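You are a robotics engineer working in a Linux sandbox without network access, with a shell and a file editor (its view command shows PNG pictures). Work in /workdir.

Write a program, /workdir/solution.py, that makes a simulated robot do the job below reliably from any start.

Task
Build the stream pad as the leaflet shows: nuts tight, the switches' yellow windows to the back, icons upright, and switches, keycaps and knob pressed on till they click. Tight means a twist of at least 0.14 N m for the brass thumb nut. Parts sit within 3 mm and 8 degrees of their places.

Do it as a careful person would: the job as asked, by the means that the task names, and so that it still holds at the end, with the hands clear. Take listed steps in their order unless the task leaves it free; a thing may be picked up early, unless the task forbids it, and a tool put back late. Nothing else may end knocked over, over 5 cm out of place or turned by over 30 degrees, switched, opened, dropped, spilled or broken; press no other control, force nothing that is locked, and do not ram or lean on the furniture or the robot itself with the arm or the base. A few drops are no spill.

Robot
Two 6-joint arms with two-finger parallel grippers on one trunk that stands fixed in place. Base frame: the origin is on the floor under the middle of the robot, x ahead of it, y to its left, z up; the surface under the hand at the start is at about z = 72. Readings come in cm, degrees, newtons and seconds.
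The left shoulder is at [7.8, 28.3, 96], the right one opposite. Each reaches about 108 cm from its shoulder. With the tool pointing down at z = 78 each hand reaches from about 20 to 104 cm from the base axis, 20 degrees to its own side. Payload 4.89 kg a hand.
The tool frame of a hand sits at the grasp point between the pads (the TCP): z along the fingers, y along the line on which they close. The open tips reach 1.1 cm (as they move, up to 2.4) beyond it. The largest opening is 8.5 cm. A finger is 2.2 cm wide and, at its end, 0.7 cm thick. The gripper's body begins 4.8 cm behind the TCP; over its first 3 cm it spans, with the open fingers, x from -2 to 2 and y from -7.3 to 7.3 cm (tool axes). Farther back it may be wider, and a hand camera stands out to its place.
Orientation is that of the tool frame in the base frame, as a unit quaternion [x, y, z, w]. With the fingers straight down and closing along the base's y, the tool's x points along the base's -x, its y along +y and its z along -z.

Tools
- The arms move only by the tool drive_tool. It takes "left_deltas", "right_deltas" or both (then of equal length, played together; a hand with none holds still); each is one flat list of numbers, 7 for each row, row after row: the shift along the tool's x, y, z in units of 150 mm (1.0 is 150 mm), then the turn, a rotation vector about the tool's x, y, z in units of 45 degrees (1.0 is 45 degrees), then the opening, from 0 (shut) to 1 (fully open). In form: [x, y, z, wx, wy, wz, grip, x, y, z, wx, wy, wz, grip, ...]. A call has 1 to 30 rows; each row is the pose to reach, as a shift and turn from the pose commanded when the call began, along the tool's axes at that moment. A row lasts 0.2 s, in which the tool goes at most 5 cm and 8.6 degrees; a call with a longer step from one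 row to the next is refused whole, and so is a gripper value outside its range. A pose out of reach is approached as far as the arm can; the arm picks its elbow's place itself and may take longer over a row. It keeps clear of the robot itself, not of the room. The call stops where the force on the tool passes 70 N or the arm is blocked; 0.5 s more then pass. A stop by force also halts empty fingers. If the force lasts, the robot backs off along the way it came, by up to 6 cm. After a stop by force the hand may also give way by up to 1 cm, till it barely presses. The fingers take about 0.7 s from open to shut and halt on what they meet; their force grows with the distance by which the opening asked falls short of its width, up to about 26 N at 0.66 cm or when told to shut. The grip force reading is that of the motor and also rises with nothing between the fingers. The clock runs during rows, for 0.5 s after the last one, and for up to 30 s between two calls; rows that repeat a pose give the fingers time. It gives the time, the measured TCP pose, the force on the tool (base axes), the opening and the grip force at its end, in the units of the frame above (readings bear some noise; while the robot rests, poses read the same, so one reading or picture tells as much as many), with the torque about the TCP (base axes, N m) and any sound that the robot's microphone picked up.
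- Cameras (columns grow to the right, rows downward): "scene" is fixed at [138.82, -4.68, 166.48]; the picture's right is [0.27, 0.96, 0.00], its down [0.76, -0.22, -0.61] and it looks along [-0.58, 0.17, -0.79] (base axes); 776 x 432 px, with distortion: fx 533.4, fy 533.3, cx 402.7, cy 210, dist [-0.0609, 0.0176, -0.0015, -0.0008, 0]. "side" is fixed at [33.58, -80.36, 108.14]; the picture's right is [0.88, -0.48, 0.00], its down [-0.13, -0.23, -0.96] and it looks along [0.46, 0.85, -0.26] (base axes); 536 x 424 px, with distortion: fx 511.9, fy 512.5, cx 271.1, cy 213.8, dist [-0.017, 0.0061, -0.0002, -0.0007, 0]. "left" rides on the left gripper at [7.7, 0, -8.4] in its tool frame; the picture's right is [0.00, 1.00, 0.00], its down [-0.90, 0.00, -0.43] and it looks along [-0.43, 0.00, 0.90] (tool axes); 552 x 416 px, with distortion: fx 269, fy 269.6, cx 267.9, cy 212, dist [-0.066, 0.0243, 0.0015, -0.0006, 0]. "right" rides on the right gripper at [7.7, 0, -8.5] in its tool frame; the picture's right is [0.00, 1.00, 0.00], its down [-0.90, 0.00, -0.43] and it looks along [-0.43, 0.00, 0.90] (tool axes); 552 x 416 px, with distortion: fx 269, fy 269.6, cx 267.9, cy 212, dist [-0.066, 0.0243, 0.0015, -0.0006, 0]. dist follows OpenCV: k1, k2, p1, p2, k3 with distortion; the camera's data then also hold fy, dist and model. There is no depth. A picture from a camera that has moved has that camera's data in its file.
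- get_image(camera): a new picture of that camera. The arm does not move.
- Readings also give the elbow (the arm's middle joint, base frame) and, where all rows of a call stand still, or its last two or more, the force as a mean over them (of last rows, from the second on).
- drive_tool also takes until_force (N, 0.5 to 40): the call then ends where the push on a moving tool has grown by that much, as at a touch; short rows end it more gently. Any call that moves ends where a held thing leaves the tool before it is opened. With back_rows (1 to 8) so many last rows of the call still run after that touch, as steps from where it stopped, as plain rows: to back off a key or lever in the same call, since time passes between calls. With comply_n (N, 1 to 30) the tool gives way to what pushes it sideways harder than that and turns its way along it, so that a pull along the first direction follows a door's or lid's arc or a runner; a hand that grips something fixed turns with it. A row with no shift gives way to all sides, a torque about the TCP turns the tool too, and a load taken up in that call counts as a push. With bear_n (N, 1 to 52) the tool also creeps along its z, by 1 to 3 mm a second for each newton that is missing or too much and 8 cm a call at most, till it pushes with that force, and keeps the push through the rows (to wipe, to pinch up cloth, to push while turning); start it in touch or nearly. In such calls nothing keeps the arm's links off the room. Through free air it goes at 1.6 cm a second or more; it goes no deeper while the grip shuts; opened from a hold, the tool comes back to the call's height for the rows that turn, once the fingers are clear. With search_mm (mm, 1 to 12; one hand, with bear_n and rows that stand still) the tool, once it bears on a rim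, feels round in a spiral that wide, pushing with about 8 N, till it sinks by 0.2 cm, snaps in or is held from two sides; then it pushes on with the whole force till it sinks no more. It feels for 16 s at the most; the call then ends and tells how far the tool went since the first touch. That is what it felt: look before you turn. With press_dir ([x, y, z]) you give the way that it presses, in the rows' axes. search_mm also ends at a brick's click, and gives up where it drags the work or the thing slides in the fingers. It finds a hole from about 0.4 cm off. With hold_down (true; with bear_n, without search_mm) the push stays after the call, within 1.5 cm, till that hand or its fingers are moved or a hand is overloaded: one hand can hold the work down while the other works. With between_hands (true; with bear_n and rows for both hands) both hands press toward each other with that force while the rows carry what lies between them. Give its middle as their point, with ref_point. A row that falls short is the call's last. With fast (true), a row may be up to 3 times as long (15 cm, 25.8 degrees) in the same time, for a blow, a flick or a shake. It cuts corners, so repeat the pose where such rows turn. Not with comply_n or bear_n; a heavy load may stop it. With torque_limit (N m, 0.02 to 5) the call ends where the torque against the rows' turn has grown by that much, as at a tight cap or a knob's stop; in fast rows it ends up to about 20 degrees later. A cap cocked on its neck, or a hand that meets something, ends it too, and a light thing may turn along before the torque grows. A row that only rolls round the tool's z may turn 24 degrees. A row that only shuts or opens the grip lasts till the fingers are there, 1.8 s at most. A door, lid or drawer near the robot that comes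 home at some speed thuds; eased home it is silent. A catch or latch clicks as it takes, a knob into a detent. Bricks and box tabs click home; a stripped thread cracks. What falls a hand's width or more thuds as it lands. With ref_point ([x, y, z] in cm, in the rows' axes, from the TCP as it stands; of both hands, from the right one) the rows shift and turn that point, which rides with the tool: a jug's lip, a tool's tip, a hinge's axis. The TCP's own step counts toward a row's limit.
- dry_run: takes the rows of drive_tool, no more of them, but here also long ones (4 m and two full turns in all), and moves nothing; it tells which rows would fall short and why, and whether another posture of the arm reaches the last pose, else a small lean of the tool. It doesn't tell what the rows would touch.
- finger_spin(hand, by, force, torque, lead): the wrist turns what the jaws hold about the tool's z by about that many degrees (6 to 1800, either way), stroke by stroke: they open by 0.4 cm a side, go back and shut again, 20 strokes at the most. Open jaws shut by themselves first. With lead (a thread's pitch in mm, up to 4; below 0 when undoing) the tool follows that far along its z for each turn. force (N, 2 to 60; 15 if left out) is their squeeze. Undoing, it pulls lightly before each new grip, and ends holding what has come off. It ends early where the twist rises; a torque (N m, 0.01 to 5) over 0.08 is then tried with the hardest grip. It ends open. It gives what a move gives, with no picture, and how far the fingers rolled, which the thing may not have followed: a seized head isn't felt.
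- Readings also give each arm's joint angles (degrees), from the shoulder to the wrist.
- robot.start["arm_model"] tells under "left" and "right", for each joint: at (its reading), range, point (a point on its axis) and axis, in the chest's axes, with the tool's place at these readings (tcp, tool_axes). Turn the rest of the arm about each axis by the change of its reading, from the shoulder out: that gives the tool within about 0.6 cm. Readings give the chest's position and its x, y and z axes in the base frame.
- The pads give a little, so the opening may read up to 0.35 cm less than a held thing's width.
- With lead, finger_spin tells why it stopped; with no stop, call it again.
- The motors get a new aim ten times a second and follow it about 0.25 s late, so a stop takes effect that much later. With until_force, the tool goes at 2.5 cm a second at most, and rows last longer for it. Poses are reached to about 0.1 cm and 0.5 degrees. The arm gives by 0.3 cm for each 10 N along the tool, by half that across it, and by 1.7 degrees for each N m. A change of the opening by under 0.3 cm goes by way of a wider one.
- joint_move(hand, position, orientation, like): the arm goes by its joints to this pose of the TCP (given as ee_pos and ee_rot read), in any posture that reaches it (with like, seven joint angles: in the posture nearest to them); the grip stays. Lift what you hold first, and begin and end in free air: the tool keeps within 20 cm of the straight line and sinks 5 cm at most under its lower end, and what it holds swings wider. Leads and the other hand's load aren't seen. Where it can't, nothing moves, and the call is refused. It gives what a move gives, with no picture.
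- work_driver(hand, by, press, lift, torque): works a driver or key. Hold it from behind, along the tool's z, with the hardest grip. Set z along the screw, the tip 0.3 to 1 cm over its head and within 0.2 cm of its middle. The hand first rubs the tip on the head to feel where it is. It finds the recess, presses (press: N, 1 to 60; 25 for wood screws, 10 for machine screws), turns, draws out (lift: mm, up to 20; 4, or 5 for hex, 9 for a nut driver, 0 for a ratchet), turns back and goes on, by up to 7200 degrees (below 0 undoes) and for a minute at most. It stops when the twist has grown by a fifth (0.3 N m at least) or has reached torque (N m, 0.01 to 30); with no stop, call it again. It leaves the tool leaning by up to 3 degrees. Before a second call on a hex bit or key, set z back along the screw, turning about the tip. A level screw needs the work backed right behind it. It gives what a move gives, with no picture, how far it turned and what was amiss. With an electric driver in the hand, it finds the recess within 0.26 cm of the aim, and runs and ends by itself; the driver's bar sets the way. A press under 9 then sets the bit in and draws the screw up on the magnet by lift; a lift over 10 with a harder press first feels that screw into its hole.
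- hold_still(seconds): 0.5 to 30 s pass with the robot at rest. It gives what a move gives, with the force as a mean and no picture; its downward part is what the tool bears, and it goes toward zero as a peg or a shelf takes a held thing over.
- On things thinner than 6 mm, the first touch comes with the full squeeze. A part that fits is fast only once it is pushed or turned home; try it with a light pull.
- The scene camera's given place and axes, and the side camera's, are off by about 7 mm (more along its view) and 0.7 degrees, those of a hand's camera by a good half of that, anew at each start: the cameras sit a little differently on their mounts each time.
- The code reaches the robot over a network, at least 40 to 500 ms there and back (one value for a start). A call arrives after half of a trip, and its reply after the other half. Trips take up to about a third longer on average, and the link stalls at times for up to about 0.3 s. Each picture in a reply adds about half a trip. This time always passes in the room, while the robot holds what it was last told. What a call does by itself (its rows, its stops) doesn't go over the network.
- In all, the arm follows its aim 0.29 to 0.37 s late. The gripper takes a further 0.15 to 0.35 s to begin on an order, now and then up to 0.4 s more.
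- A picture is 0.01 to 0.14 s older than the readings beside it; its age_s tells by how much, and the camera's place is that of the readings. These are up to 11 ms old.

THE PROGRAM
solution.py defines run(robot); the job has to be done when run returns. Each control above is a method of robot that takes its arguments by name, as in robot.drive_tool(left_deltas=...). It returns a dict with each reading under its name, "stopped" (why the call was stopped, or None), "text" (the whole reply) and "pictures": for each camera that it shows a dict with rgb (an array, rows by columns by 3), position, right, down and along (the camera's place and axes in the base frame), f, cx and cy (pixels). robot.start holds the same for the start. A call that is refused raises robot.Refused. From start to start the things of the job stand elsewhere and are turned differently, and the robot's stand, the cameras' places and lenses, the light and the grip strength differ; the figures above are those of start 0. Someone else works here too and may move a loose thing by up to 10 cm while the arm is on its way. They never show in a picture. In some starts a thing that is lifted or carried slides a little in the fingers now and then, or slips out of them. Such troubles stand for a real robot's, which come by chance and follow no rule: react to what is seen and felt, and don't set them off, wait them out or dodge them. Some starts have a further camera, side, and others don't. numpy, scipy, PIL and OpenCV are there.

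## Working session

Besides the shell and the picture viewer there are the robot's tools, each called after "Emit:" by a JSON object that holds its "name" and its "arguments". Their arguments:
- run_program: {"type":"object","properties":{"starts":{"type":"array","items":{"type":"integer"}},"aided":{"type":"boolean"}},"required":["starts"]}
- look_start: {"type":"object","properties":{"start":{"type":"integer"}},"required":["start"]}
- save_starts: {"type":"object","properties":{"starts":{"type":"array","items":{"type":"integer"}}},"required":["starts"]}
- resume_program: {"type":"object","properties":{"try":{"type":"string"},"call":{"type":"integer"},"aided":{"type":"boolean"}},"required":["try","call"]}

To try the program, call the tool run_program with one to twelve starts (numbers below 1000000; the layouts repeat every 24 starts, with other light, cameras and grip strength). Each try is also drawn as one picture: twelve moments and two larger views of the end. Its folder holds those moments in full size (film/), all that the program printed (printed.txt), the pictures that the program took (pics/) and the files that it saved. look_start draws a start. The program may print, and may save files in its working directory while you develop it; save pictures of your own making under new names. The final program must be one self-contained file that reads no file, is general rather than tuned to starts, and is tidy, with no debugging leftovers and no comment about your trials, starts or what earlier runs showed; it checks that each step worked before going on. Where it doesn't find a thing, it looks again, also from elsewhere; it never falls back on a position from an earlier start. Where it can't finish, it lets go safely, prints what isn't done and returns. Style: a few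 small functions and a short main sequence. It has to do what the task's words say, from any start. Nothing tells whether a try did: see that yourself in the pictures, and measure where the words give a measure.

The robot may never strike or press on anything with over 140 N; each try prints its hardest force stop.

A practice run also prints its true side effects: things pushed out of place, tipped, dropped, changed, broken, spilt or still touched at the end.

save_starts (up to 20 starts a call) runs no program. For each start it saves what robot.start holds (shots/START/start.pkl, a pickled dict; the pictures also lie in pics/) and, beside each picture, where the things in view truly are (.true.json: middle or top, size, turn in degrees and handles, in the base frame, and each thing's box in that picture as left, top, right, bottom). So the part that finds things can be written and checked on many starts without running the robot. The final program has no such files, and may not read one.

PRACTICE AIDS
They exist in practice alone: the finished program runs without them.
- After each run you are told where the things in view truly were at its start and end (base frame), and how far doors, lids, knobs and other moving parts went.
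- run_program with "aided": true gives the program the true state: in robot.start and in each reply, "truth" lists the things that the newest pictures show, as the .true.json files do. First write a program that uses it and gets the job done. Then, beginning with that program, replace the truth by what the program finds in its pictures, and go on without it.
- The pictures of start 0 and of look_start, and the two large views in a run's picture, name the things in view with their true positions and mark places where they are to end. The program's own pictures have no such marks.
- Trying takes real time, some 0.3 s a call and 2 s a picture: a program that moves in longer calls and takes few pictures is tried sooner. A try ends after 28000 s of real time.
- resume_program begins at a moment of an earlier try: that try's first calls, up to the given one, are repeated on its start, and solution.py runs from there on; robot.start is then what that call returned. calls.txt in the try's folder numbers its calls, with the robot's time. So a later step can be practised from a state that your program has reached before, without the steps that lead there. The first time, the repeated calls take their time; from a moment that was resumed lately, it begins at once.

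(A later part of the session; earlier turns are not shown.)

Emit:
{"name": "run_program", "arguments": {"starts": [96,97,98,99,100,101,102,103,104,105,106,107], "aided": true}}

```text
start 96: the program ran to its end; ended at 429 s after 270 calls; force stops 0; side effects: none; picture: runs/034_start96/film.png
truly, at the start (base frame, cm): pad circuit board middle [71.7, 29.5, 74.8], turned -90.0 degrees; plate foam middle [80.7, 29.5, 74.1], turned -90.0 degrees; switch plate middle [89.7, 29.5, 74.0], turned -90.0 degrees; brass thumb nut middle [96.5, 13.2, 73.6], turned 162.0 degrees; brass thumb nut middle [89.1, 18.5, 73.6], turned 162.0 degrees; hot swap switch middle [88.7, -38.3, 72.8], turned 12.0 degrees; hot swap switch middle [94.2, -30.5, 73.7], turned -167.0 degrees; hot swap switch middle [80.5, -24.8, 73.7], turned 144.0 degrees; hot swap switch middle [93.0, -10.4, 73.7], turned 143.0 degrees; hot swap switch middle [63.6, -28.3, 72.8], turned 163.0 degrees; hot swap switch middle [94.4, 2.8, 73.7], turned 178.0 degrees; hot swap switch middle [98.9, -19.0, 72.8], turned -23.0 degrees; red icon keycap middle [71.1, -34.2, 73.4], turned 67.0 degrees; orange icon keycap middle [102.2, 10.9, 72.5], turned 179.0 degrees; yellow icon keycap middle [66.8, 6.3, 73.4], turned 79.0 degrees; green icon keycap middle [79.2, -17.9, 73.4], turned 143.0 degrees
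truly, at the end (base frame, cm): pad circuit board middle [82.6, 1.8, 74.6], turned -90.0 degrees; plate foam middle [80.7, 29.5, 74.1], turned -90.0 degrees; switch plate middle [89.7, 29.5, 74.0], turned -90.0 degrees; brass thumb nut middle [96.5, 13.2, 73.6], turned 162.0 degrees; brass thumb nut middle [89.1, 18.5, 73.6], turned 162.0 degrees; hot swap switch middle [88.7, -38.3, 72.8], turned 12.0 degrees; hot swap switch middle [94.2, -30.5, 73.7], turned -167.0 degrees; hot swap switch middle [80.5, -24.8, 73.7], turned 144.0 degrees; hot swap switch middle [93.0, -10.4, 73.7], turned 143.0 degrees; hot swap switch middle [63.6, -28.3, 72.8], turned 163.0 degrees; hot swap switch middle [94.4, 2.8, 73.7], turned 178.0 degrees; hot swap switch middle [98.9, -19.0, 72.8], turned -23.0 degrees; red icon keycap middle [71.1, -34.2, 73.4], turned 67.0 degrees; orange icon keycap middle [102.2, 10.9, 72.5], turned 179.0 degrees; yellow icon keycap middle [66.8, 6.3, 73.4], turned 79.0 degrees; green icon keycap middle [79.2, -17.9, 73.4], turned 143.0 degrees
TimeoutError: wall cap

start 97: the program ran to its end; ended at 313 s after 189 calls; force stops 0; side effects: none; picture: runs/034_start97/film.png
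truly, at the start (base frame, cm): pad circuit board middle [71.7, 39.5, 74.8], turned -90.0 degrees; plate foam middle [80.7, 39.5, 74.1], turned -90.0 degrees; switch plate middle [89.7, 39.5, 74.0], turned -90.0 degrees; brass thumb nut middle [82.8, 13.1, 73.6], turned 82.0 degrees; brass thumb nut middle [66.0, 23.3, 73.6], turned 135.0 degrees; hot swap switch middle [79.0, 0.2, 73.7], turned -13.0 degrees; hot swap switch middle [87.7, 7.1, 73.7], turned -98.0 degrees; hot swap switch middle [95.6, -1.1, 73.7], turned -159.0 degrees; hot swap switch middle [72.6, -22.2, 73.7], turned -2.0 degrees; hot swap switch middle [69.5, 7.8, 73.7], turned -140.0 degrees; hot swap switch middle [75.8, -17.4, 73.7], turned 146.0 degrees; hot swap switch middle [95.2, 7.5, 73.7], turned 137.0 degrees; red icon keycap middle [83.6, 20.1, 73.4], turned -151.0 degrees; orange icon keycap middle [94.4, -5.8, 73.4], turned -34.0 degrees; yellow icon keycap middle [58.9, -9.0, 72.5], turned 43.0 degrees; green icon keycap middle [66.4, 3.7, 73.4], turned 125.0 degrees
truly, at the end (base frame, cm): pad circuit board middle [76.2, 11.4, 75.4], turned -90.0 degrees; plate foam middle [80.7, 39.5, 74.1], turned -90.0 degrees; switch plate middle [89.7, 39.5, 74.0], turned -90.0 degrees; brass thumb nut middle [82.8, 13.1, 73.6], turned 82.0 degrees; brass thumb nut middle [66.0, 23.3, 73.6], turned 135.0 degrees; hot swap switch middle [79.0, 0.2, 73.7], turned -13.0 degrees; hot swap switch middle [87.7, 7.1, 73.7], turned -98.0 degrees; hot swap switch middle [95.6, -1.1, 73.7], turned -159.0 degrees; hot swap switch middle [72.6, -22.2, 73.7], turned -2.0 degrees; hot swap switch middle [69.5, 7.7, 73.7], turned -140.0 degrees; hot swap switch middle [75.8, -17.4, 73.7], turned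 146.0 degrees; hot swap switch middle [95.2, 7.5, 73.7], turned 137.0 degrees; red icon keycap middle [83.6, 20.1, 73.4], turned -151.0 degrees; orange icon keycap middle [94.4, -5.8, 73.4], turned -34.0 degrees; yellow icon keycap middle [58.9, -9.0, 72.5], turned 43.0 degrees; green icon keycap middle [66.4, 3.7, 73.4], turned 125.0 degrees

start 98: the program ran to its end; ended at 306 s after 193 calls; force stops 0; side effects: none; picture: runs/034_start98/film.png
truly, at the start (base frame, cm): pad circuit board middle [71.7, 29.5, 74.8], turned -90.0 degrees; plate foam middle [80.7, 29.5, 74.1], turned -90.0 degrees; switch plate middle [89.7, 29.5, 74.0], turned -90.0 degrees; brass thumb nut middle [86.5, -3.7, 73.6], turned -36.0 degrees; brass thumb nut middle [81.1, 15.0, 73.6], turned 19.0 degrees; hot swap switch middle [69.9, -13.8, 73.7], turned -178.0 degrees; hot swap switch middle [93.4, -29.4, 73.7], turned 95.0 degrees; hot swap switch middle [70.9, -28.7, 73.7], turned 58.0 degrees; hot swap switch middle [91.9, -18.3, 73.7], turned -104.0 degrees; hot swap switch middle [91.2, 4.3, 73.7], turned 11.0 degrees; hot swap switch middle [78.8, -31.8, 73.7], turned -107.0 degrees; hot swap switch middle [85.1, -40.1, 72.8], turned -114.0 degrees; red icon keycap middle [76.2, -9.7, 73.4], turned 6.0 degrees; orange icon keycap middle [81.5, -15.1, 73.4], turned -54.0 degrees; yellow icon keycap middle [74.0, -16.9, 73.4], turned -115.0 degrees; green icon keycap middle [78.5, -22.5, 73.4], turned 93.0 degrees
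truly, at the end (base frame, cm): pad circuit board middle [76.1, 1.5, 75.4], turned -90.0 degrees; plate foam middle [80.7, 29.5, 74.1], turned -90.0 degrees; switch plate middle [89.7, 29.5, 74.0], turned -90.0 degrees; brass thumb nut middle [86.5, -3.7, 73.6], turned -36.0 degrees; brass thumb nut middle [81.1, 15.0, 73.6], turned 20.0 degrees; hot swap switch middle [69.9, -13.8, 73.7], turned -178.0 degrees; hot swap switch middle [93.4, -29.4, 73.7], turned 95.0 degrees; hot swap switch middle [70.9, -28.7, 73.7], turned 58.0 degrees; hot swap switch middle [91.9, -18.3, 73.7], turned -104.0 degrees; hot swap switch middle [91.2, 4.3, 73.7], turned 11.0 degrees; hot swap switch middle [78.8, -31.8, 73.7], turned -107.0 degrees; hot swap switch middle [85.1, -40.1, 72.8], turned -114.0 degrees; red icon keycap middle [76.2, -9.7, 73.4], turned 6.0 degrees; orange icon keycap middle [81.5, -15.1, 73.4], turned -54.0 degrees; yellow icon keycap middle [74.0, -16.9, 73.4], turned -115.0 degrees; green icon keycap middle [78.5, -22.5, 73.4], turned 93.0 degrees

start 99: the program ran to its end; ended at 273 s after 194 calls; force stops 0; side effects: none; picture: runs/034_start99/film.png
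truly, at the start (base frame, cm): pad circuit board middle [76.7, 24.5, 74.8], turned -90.0 degrees; plate foam middle [85.7, 24.5, 74.1], turned -90.0 degrees; switch plate middle [94.7, 24.5, 74.0], turned -90.0 degrees; brass thumb nut middle [64.4, -2.4, 72.7], turned -149.0 degrees; brass thumb nut middle [94.0, -14.8, 73.6], turned -38.0 degrees; hot swap switch middle [84.9, -43.7, 72.8], turned -99.0 degrees; hot swap switch middle [66.4, -12.2, 72.7], turned 42.0 degrees; hot swap switch middle [89.4, -8.7, 73.7], turned 51.0 degrees; hot swap switch middle [72.8, -25.5, 73.7], turned 125.0 degrees; hot swap switch middle [70.3, -3.7, 73.7], turned 17.0 degrees; hot swap switch middle [100.7, -17.8, 73.7], turned -58.0 degrees; hot swap switch middle [75.4, -29.0, 73.7], turned -23.0 degrees; red icon keycap middle [68.5, -22.7, 72.9], turned 112.0 degrees; orange icon keycap middle [86.3, -16.3, 73.4], turned -45.0 degrees; yellow icon keycap middle [100.8, -35.4, 73.4], turned -22.0 degrees; green icon keycap middle [76.1, -38.8, 73.4], turned 60.0 degrees
truly, at the end (base frame, cm): pad circuit board middle [76.4, -2.9, 74.9], turned -90.0 degrees; plate foam middle [85.7, 24.5, 74.1], turned -90.0 degrees; switch plate middle [94.7, 24.5, 74.0], turned -90.0 degrees; brass thumb nut middle [64.4, -2.4, 72.7], turned -149.0 degrees; brass thumb nut middle [94.0, -14.8, 73.6], turned -38.0 degrees; hot swap switch middle [84.9, -43.7, 72.8], turned -99.0 degrees; hot swap switch middle [66.4, -12.2, 72.7], turned 42.0 degrees; hot swap switch middle [89.4, -8.7, 73.7], turned 51.0 degrees; hot swap switch middle [72.8, -25.5, 73.7], turned 125.0 degrees; hot swap switch middle [70.3, -3.7, 73.7], turned 17.0 degrees; hot swap switch middle [100.7,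 -17.8, 73.7], turned -58.0 degrees; hot swap switch middle [75.4, -29.0, 73.7], turned -23.0 degrees; red icon keycap middle [68.5, -22.7, 72.9], turned 112.0 degrees; orange icon keycap middle [86.3, -16.3, 73.4], turned -45.0 degrees; yellow icon keycap middle [100.8, -35.4, 73.4], turned -22.0 degrees; green icon keycap middle [76.1, -38.8, 73.4], turned 60.0 degrees
Stopped: left hand: out of reach. Not done: circuit board, foam, plate.

start 100: the program ran to its end; ended at 426 s after 284 calls; force stops 0; side effects: sp circuit is still touched; picture: runs/034_start100/film.png
truly, at the start (base frame, cm): pad circuit board middle [66.7, 34.5, 74.8], turned -90.0 degrees; plate foam middle [75.7, 34.5, 74.1], turned -90.0 degrees; switch plate middle [84.7, 34.5, 74.0], turned -90.0 degrees; brass thumb nut middle [97.2, 14.5, 72.7], turned 1.0 degrees; brass thumb nut middle [58.3, 14.3, 73.0], turned 56.0 degrees; hot swap switch middle [86.3, 16.2, 73.7], turned 169.0 degrees; hot swap switch middle [60.7, -14.7, 73.7], turned -97.0 degrees; hot swap switch middle [76.5, -30.1, 73.8], turned 69.0 degrees; hot swap switch middle [93.2, -20.7, 72.8], turned 10.0 degrees; hot swap switch middle [87.1, -10.6, 73.7], turned 121.0 degrees; hot swap switch middle [73.0, -25.8, 73.7], turned -70.0 degrees; hot swap switch middle [66.4, -10.8, 73.7], turned -128.0 degrees; red icon keycap middle [91.1, 1.2, 73.4], turned -93.0 degrees; orange icon keycap middle [67.7, -26.0, 73.4], turned 95.0 degrees; yellow icon keycap middle [58.5, -0.2, 72.9], turned -126.0 degrees; green icon keycap middle [91.6, -36.3, 72.5], turned 139.0 degrees
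truly, at the end (base frame, cm): pad circuit board middle [77.2, 7.0, 74.6], turned -90.0 degrees; plate foam middle [75.7, 34.5, 74.1], turned -90.0 degrees; switch plate middle [84.7, 34.5, 74.0], turned -90.0 degrees; brass thumb nut middle [97.2, 14.5, 72.7], turned 1.0 degrees; brass thumb nut middle [58.3, 14.3, 73.0], turned 56.0 degrees; hot swap switch middle [86.3, 16.2, 73.7], turned 169.0 degrees; hot swap switch middle [60.7, -14.7, 73.7], turned -97.0 degrees; hot swap switch middle [76.7, -30.1, 73.7], turned 73.0 degrees; hot swap switch middle [93.2, -20.7, 72.8], turned 10.0 degrees; hot swap switch middle [87.1, -10.6, 73.7], turned 121.0 degrees; hot swap switch middle [73.0, -25.8, 73.7], turned -70.0 degrees; hot swap switch middle [66.4, -10.8, 73.7], turned -128.0 degrees; red icon keycap middle [91.1, 1.2, 73.4], turned -93.0 degrees; orange icon keycap middle [67.7, -26.0, 73.4], turned 95.0 degrees; yellow icon keycap middle [58.5, -0.2, 72.9], turned -126.0 degrees; green icon keycap middle [91.6, -36.3, 72.5], turned 139.0 degrees
TimeoutError: wall cap

start 101: the program ran to its end; ended at 405 s after 236 calls; force stops 0; side effects: sp case is still touched; sp circuit is still touched; sp foam is still touched; picture: runs/034_start101/film.png
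truly, at the start (base frame, cm): pad circuit board middle [66.7, 24.5, 74.8], turned -90.0 degrees; plate foam middle [75.7, 24.5, 74.1], turned -90.0 degrees; switch plate middle [84.7, 24.5, 74.0], turned -90.0 degrees; brass thumb nut middle [81.9, 8.7, 73.6], turned 125.0 degrees; brass thumb nut middle [90.7, -7.2, 73.6], turned 123.0 degrees; hot swap switch middle [61.2, -9.4, 73.7], turned 44.0 degrees; hot swap switch middle [93.2, -36.4, 72.7], turned -117.0 degrees; hot swap switch middle [69.4, -40.5, 73.7], turned -154.0 degrees; hot swap switch middle [88.5, -34.7, 73.7], turned -65.0 degrees; hot swap switch middle [78.4, 3.3, 73.7], turned 15.0 degrees; hot swap switch middle [90.5, -1.6, 73.7], turned 145.0 degrees; hot swap switch middle [58.1, -18.4, 72.8], turned 29.0 degrees; red icon keycap middle [68.5, -30.6, 73.4], turned 155.0 degrees; orange icon keycap middle [58.9, 6.4, 73.0], turned 142.0 degrees; yellow icon keycap middle [73.2, -41.0, 73.4], turned -170.0 degrees; green icon keycap middle [71.2, -25.6, 73.4], turned -164.0 degrees
truly, at the end (base frame, cm): pad circuit board middle [71.0, -3.3, 75.4], turned -90.0 degrees; plate foam middle [70.9, -3.3, 75.1], turned -90.0 degrees; switch plate middle [84.7, 24.5, 74.0], turned -90.0 degrees; brass thumb nut middle [81.9, 8.7, 73.6], turned 126.0 degrees; brass thumb nut middle [90.7, -7.2, 73.6], turned 123.0 degrees; hot swap switch middle [61.2, -9.4, 73.7], turned 44.0 degrees; hot swap switch middle [93.2, -36.4, 72.7], turned -117.0 degrees; hot swap switch middle [69.4, -40.5, 73.7], turned -153.0 degrees; hot swap switch middle [88.5, -34.7, 73.7], turned -65.0 degrees; hot swap switch middle [85.3, 2.7, 73.7], turned -41.0 degrees; hot swap switch middle [90.5, -1.6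, 73.7], turned 145.0 degrees; hot swap switch middle [58.1, -18.4, 72.8], turned 29.0 degrees; red icon keycap middle [68.5, -30.6, 73.4], turned 155.0 degrees; orange icon keycap middle [58.9, 6.4, 73.0], turned 143.0 degrees; yellow icon keycap middle [73.2, -41.0, 73.4], turned -170.0 degrees; green icon keycap middle [71.2, -25.6, 73.4], turned -164.0 degrees
TimeoutError: wall cap

start 102: the program ran to its end; ended at 319 s after 227 calls; force stops 0; side effects: none; picture: runs/034_start102/film.png
truly, at the start (base frame, cm): pad circuit board middle [71.7, 29.5, 74.8], turned -90.0 degrees; plate foam middle [80.7, 29.5, 74.1], turned -90.0 degrees; switch plate middle [89.7, 29.5, 74.0], turned -90.0 degrees; brass thumb nut middle [91.4, 0.7, 73.6], turned 130.0 degrees; brass thumb nut middle [60.5, 11.0, 72.7], turned -72.0 degrees; hot swap switch middle [71.4, -29.3, 73.7], turned -49.0 degrees; hot swap switch middle [81.1, -10.5, 73.7], turned -34.0 degrees; hot swap switch middle [94.3, -29.7, 73.7], turned -42.0 degrees; hot swap switch middle [74.7, -16.8, 73.7], turned 76.0 degrees; hot swap switch middle [73.0, -23.0, 73.7], turned 31.0 degrees; hot swap switch middle [93.5, -6.2, 73.7], turned -6.0 degrees; hot swap switch middle [95.3, -1.2, 73.7], turned 119.0 degrees; red icon keycap middle [69.1, -24.4, 73.4], turned 98.0 degrees; orange icon keycap middle [78.5, -22.4, 73.4], turned -16.0 degrees; yellow icon keycap middle [62.0, -4.1, 72.5], turned -83.0 degrees; green icon keycap middle [92.7, -23.5, 73.4], turned 168.0 degrees
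truly, at the end (base frame, cm): pad circuit board middle [76.1, 1.4, 75.4], turned -90.0 degrees; plate foam middle [76.2, 1.5, 74.8], turned -90.0 degrees; switch plate middle [89.7, 29.5, 74.0], turned -90.0 degrees; brass thumb nut middle [91.4, 0.7, 73.6], turned 130.0 degrees; brass thumb nut middle [60.5, 11.0, 72.7], turned -72.0 degrees; hot swap switch middle [71.4, -29.3, 73.7], turned -49.0 degrees; hot swap switch middle [81.1, -10.5, 73.7], turned -34.0 degrees; hot swap switch middle [94.3, -29.7, 73.7], turned -42.0 degrees; hot swap switch middle [74.7, -16.8, 73.7], turned 76.0 degrees; hot swap switch middle [73.0, -23.0, 73.7], turned 31.0 degrees; hot swap switch middle [93.5, -6.2, 73.7], turned -6.0 degrees; hot swap switch middle [95.3, -1.2, 73.7], turned 119.0 degrees; red icon keycap middle [69.1, -24.4, 73.4], turned 98.0 degrees; orange icon keycap middle [78.5, -22.4, 73.4], turned -16.0 degrees; yellow icon keycap middle [62.0, -4.1, 72.5], turned -83.0 degrees; green icon keycap middle [92.7, -23.5, 73.4], turned 168.0 degrees

start 103: the program ran to its end; ended at 397 s after 286 calls; force stops 0; side effects: none; picture: runs/034_start103/film.png
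truly, at the start (base frame, cm): pad circuit board middle [66.7, 24.5, 74.8], turned -90.0 degrees; plate foam middle [75.7, 24.5, 74.1], turned -90.0 degrees; switch plate middle [84.7, 24.5, 74.0], turned -90.0 degrees; brass thumb nut middle [78.0, -2.2, 73.6], turned 116.0 degrees; brass thumb nut middle [67.4, 12.3, 73.6], turned 135.0 degrees; hot swap switch middle [62.2, -16.7, 73.7], turned -87.0 degrees; hot swap switch middle [63.3, -21.0, 73.7], turned 119.0 degrees; hot swap switch middle [89.4, -9.7, 73.7], turned 107.0 degrees; hot swap switch middle [60.4, -25.1, 73.7], turned -43.0 degrees; hot swap switch middle [92.7, 1.3, 72.8], turned -176.0 degrees; hot swap switch middle [60.8, -35.6, 73.7], turned 98.0 degrees; hot swap switch middle [72.5, -24.9, 73.7], turned -76.0 degrees; red icon keycap middle [58.9, -0.4, 73.0], turned -167.0 degrees; orange icon keycap middle [67.7, -39.5, 73.4], turned -92.0 degrees; yellow icon keycap middle [63.0, 0.4, 73.4], turned 146.0 degrees; green icon keycap middle [88.3, -51.2, 72.5], turned -51.0 degrees
truly, at the end (base frame, cm): pad circuit board middle [71.3, -3.5, 75.4], turned -90.0 degrees; plate foam middle [71.2, -3.5, 74.8], turned -90.0 degrees; switch plate middle [84.6, 24.4, 74.0], turned -90.0 degrees; brass thumb nut middle [78.0, -2.2, 73.6], turned 116.0 degrees; brass thumb nut middle [67.4, 12.3, 73.6], turned 135.0 degrees; hot swap switch middle [62.2, -16.7, 73.7], turned -87.0 degrees; hot swap switch middle [63.3, -21.0, 73.7], turned 119.0 degrees; hot swap switch middle [89.4, -9.7, 73.7], turned 107.0 degrees; hot swap switch middle [60.4, -25.1, 73.7], turned -43.0 degrees; hot swap switch middle [92.7, 1.3, 72.8], turned -176.0 degrees; hot swap switch middle [60.8, -35.6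, 73.7], turned 98.0 degrees; hot swap switch middle [72.5, -24.9, 73.7], turned -76.0 degrees; red icon keycap middle [56.9, -0.7, 72.8], turned 13.0 degrees; orange icon keycap middle [67.7, -39.5, 73.4], turned -92.0 degrees; yellow icon keycap middle [57.8, 0.1, 72.8], turned 13.0 degrees; green icon keycap middle [88.3, -51.2, 72.5], turned -51.0 degrees
TimeoutError: wall cap

start 104: the program ran to its end; ended at 440 s after 284 calls; force stops 0; side effects: none; picture: runs/034_start104/film.png
truly, at the start (base frame, cm): pad circuit board middle [66.7, 34.5, 74.8], turned -90.0 degrees; plate foam middle [75.7, 34.5, 74.1], turned -90.0 degrees; switch plate middle [84.7, 34.5, 74.0], turned -90.0 degrees; brass thumb nut middle [56.9, 15.5, 72.7], turned -150.0 degrees; brass thumb nut middle [88.3, 14.5, 73.6], turned 30.0 degrees; hot swap switch middle [93.8, 0.2, 72.8], turned 118.0 degrees; hot swap switch middle [58.1, -22.7, 72.8], turned -132.0 degrees; hot swap switch middle [84.5, -5.1, 73.7], turned 37.0 degrees; hot swap switch middle [78.8, -33.7, 72.8], turned 123.0 degrees; hot swap switch middle [63.0, -22.2, 73.7], turned -91.0 degrees; hot swap switch middle [89.0, -21.0, 73.7], turned -148.0 degrees; hot swap switch middle [72.0, -11.0, 73.7], turned -170.0 degrees; red icon keycap middle [78.8, 14.3, 73.4], turned -70.0 degrees; orange icon keycap middle [72.1, -33.0, 72.5], turned 51.0 degrees; yellow icon keycap middle [88.3, -6.2, 73.4], turned 58.0 degrees; green icon keycap middle [60.2, -8.3, 73.4], turned -146.0 degrees
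truly, at the end (base frame, cm): pad circuit board middle [71.2, 6.5, 75.4], turned -90.0 degrees; plate foam middle [71.1, 6.4, 74.8], turned -90.0 degrees; switch plate middle [84.7, 34.2, 74.0], turned -90.0 degrees; brass thumb nut middle [56.9, 15.5, 72.7], turned -150.0 degrees; brass thumb nut middle [88.3, 14.5, 73.6], turned 30.0 degrees; hot swap switch middle [93.8, 0.2, 72.8], turned 118.0 degrees; hot swap switch middle [58.1, -22.7, 72.8], turned -132.0 degrees; hot swap switch middle [84.5, -5.1, 73.7], turned 37.0 degrees; hot swap switch middle [78.8, -33.7, 72.8], turned 123.0 degrees; hot swap switch middle [63.0, -22.2, 73.7], turned -91.0 degrees; hot swap switch middle [89.0, -21.0, 73.7], turned -148.0 degrees; hot swap switch middle [72.0, -11.0, 73.7], turned -170.0 degrees; red icon keycap middle [79.6, 14.4, 73.4], turned -73.0 degrees; orange icon keycap middle [72.1, -33.0, 72.5], turned 51.0 degrees; yellow icon keycap middle [88.3, -6.2, 73.4], turned 58.0 degrees; green icon keycap middle [60.2, -8.3, 73.4], turned -146.0 degrees
TimeoutError: wall cap

start 105: the program ran to its end; ended at 370 s after 267 calls; force stops 0; side effects: none; picture: runs/034_start105/film.png
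truly, at the start (base frame, cm): pad circuit board middle [71.7, 29.5, 74.8], turned -90.0 degrees; plate foam middle [80.7, 29.5, 74.1], turned -90.0 degrees; switch plate middle [89.7, 29.5, 74.0], turned -90.0 degrees; brass thumb nut middle [85.3, -6.7, 73.6], turned 140.0 degrees; brass thumb nut middle [69.0, 9.6, 73.6], turned 69.0 degrees; hot swap switch middle [89.2, 11.5, 73.7], turned 19.0 degrees; hot swap switch middle [65.7, -19.5, 73.7], turned 164.0 degrees; hot swap switch middle [74.7, -37.9, 72.8], turned 18.0 degrees; hot swap switch middle [70.9, -20.4, 73.7], turned 177.0 degrees; hot swap switch middle [94.5, -21.6, 73.7], turned -178.0 degrees; hot swap switch middle [61.2, -9.9, 72.8], turned -118.0 degrees; hot swap switch middle [88.2, -12.3, 73.7], turned -80.0 degrees; red icon keycap middle [97.5, -0.7, 73.0], turned 171.0 degrees; orange icon keycap middle [63.9, -18.2, 72.9], turned 99.0 degrees; yellow icon keycap middle [78.4, -14.5, 73.4], turned 180.0 degrees; green icon keycap middle [65.7, 1.6, 73.4], turned -84.0 degrees
truly, at the end (base frame, cm): pad circuit board middle [75.8, 1.5, 75.4], turned -92.0 degrees; plate foam middle [75.8, 1.5, 74.8], turned -92.0 degrees; switch plate middle [90.0, 29.4, 74.0], turned -90.0 degrees; brass thumb nut middle [85.3, -6.7, 73.6], turned 140.0 degrees; brass thumb nut middle [69.0, 9.6, 73.6], turned 69.0 degrees; hot swap switch middle [89.3, 11.4, 73.7], turned 15.0 degrees; hot swap switch middle [65.7, -19.5, 73.7], turned 164.0 degrees; hot swap switch middle [74.7, -37.9, 72.8], turned 18.0 degrees; hot swap switch middle [70.9, -20.4, 73.7], turned 177.0 degrees; hot swap switch middle [94.5, -21.6, 73.7], turned -178.0 degrees; hot swap switch middle [61.2, -9.9, 72.8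], turned -118.0 degrees; hot swap switch middle [88.2, -12.3, 73.7], turned -80.0 degrees; red icon keycap middle [97.5, -0.7, 73.0], turned 173.0 degrees; orange icon keycap middle [63.9, -18.2, 72.9], turned 98.0 degrees; yellow icon keycap middle [78.4, -14.5, 73.4], turned 180.0 degrees; green icon keycap middle [65.7, 1.6, 73.4], turned -84.0 degrees
TimeoutError: wall cap

start 106: the program ran to its end; ended at 377 s after 245 calls; force stops 0; side effects: sp work board is still touched; picture: runs/034_start106/film.png
truly, at the start (base frame, cm): pad circuit board middle [71.7, 34.5, 74.8], turned -90.0 degrees; plate foam middle [80.7, 34.5, 74.1], turned -90.0 degrees; switch plate middle [89.7, 34.5, 74.0], turned -90.0 degrees; brass thumb nut middle [93.8, 17.3, 73.6], turned 104.0 degrees; brass thumb nut middle [87.6, 10.8, 73.6], turned 41.0 degrees; hot swap switch middle [82.3, -6.5, 73.7], turned -50.0 degrees; hot swap switch middle [90.4, -13.5, 73.7], turned -46.0 degrees; hot swap switch middle [67.0, -8.4, 73.7], turned 84.0 degrees; hot swap switch middle [98.1, -7.9, 72.7], turned -14.0 degrees; hot swap switch middle [72.1, -32.6, 72.8], turned -155.0 degrees; hot swap switch middle [84.3, -14.4, 73.7], turned 28.0 degrees; hot swap switch middle [99.1, -24.2, 72.7], turned 99.0 degrees; red icon keycap middle [81.4, 19.6, 73.4], turned 2.0 degrees; orange icon keycap middle [65.4, 1.6, 73.4], turned -72.0 degrees; yellow icon keycap middle [82.4, -1.9, 73.4], turned -30.0 degrees; green icon keycap middle [92.8, -9.1, 73.4], turned 106.0 degrees
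truly, at the end (base frame, cm): pad circuit board middle [76.1, 6.5, 75.4], turned -90.0 degrees; plate foam middle [76.1, 6.5, 74.8], turned -90.0 degrees; switch plate middle [67.2, 6.8, 73.0], turned -89.0 degrees; brass thumb nut middle [93.8, 17.3, 73.6], turned 104.0 degrees; brass thumb nut middle [87.6, 10.8, 73.6], turned 41.0 degrees; hot swap switch middle [82.3, -6.5, 73.7], turned -50.0 degrees; hot swap switch middle [90.4, -13.5, 73.7], turned -46.0 degrees; hot swap switch middle [67.0, -8.4, 73.7], turned 84.0 degrees; hot swap switch middle [98.1, -7.9, 72.7], turned -14.0 degrees; hot swap switch middle [72.1, -32.6, 72.8], turned -155.0 degrees; hot swap switch middle [84.3, -14.4, 73.7], turned 28.0 degrees; hot swap switch middle [99.1, -24.2, 72.7], turned 99.0 degrees; red icon keycap middle [81.4, 19.6, 73.4], turned 2.0 degrees; orange icon keycap middle [63.4, 1.8, 72.8], turned -91.0 degrees; yellow icon keycap middle [82.4, -1.9, 73.4], turned -30.0 degrees; green icon keycap middle [92.8, -9.1, 73.4], turned 106.0 degrees
TimeoutError: wall cap

start 107: the program ran to its end; ended at 451 s after 259 calls; force stops 0; side effects: none; picture: runs/034_start107/film.png
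truly, at the start (base frame, cm): pad circuit board middle [71.7, 34.5, 74.8], turned -90.0 degrees; plate foam middle [80.7, 34.5, 74.1], turned -90.0 degrees; switch plate middle [89.7, 34.5, 74.0], turned -90.0 degrees; brass thumb nut middle [86.8, 16.3, 73.6], turned -155.0 degrees; brass thumb nut middle [91.0, 20.8, 73.6], turned 59.0 degrees; hot swap switch middle [93.9, -18.7, 73.7], turned -166.0 degrees; hot swap switch middle [70.6, -29.0, 73.7], turned -116.0 degrees; hot swap switch middle [81.2, -19.3, 73.7], turned -169.0 degrees; hot swap switch middle [77.0, -8.8, 73.7], turned -158.0 degrees; hot swap switch middle [66.5, -29.3, 73.7], turned 86.0 degrees; hot swap switch middle [62.4, -18.4, 72.7], turned 159.0 degrees; hot swap switch middle [78.3, -4.9, 73.7], turned 130.0 degrees; red icon keycap middle [97.5, -0.3, 72.9], turned 101.0 degrees; orange icon keycap middle [67.1, -21.9, 73.4], turned 156.0 degrees; yellow icon keycap middle [93.2, 6.6, 73.4], turned 39.0 degrees; green icon keycap middle [59.1, 6.8, 72.5], turned 32.0 degrees
truly, at the end (base frame, cm): pad circuit board middle [82.6, 6.7, 73.8], turned -90.0 degrees; plate foam middle [80.7, 34.5, 74.1], turned -90.0 degrees; switch plate middle [89.7, 34.5, 74.0], turned -90.0 degrees; brass thumb nut middle [86.8, 16.3, 73.6], turned -155.0 degrees; brass thumb nut middle [91.0, 20.8, 73.6], turned 59.0 degrees; hot swap switch middle [93.9, -18.7, 73.7], turned -166.0 degrees; hot swap switch middle [70.6, -29.0, 73.7], turned -116.0 degrees; hot swap switch middle [81.2, -19.3, 73.7], turned -169.0 degrees; hot swap switch middle [77.0, -8.8, 73.7], turned -158.0 degrees; hot swap switch middle [66.5, -29.3, 73.7], turned 86.0 degrees; hot swap switch middle [62.4, -18.4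, 72.7], turned 159.0 degrees; hot swap switch middle [78.3, -4.9, 73.7], turned 130.0 degrees; red icon keycap middle [97.5, -0.3, 72.9], turned 99.0 degrees; orange icon keycap middle [67.1, -21.9, 73.4], turned 156.0 degrees; yellow icon keycap middle [93.2, 6.6, 73.4], turned 39.0 degrees; green icon keycap middle [59.1, 6.8, 72.5], turned 32.0 degrees
TimeoutError: wall cap
```

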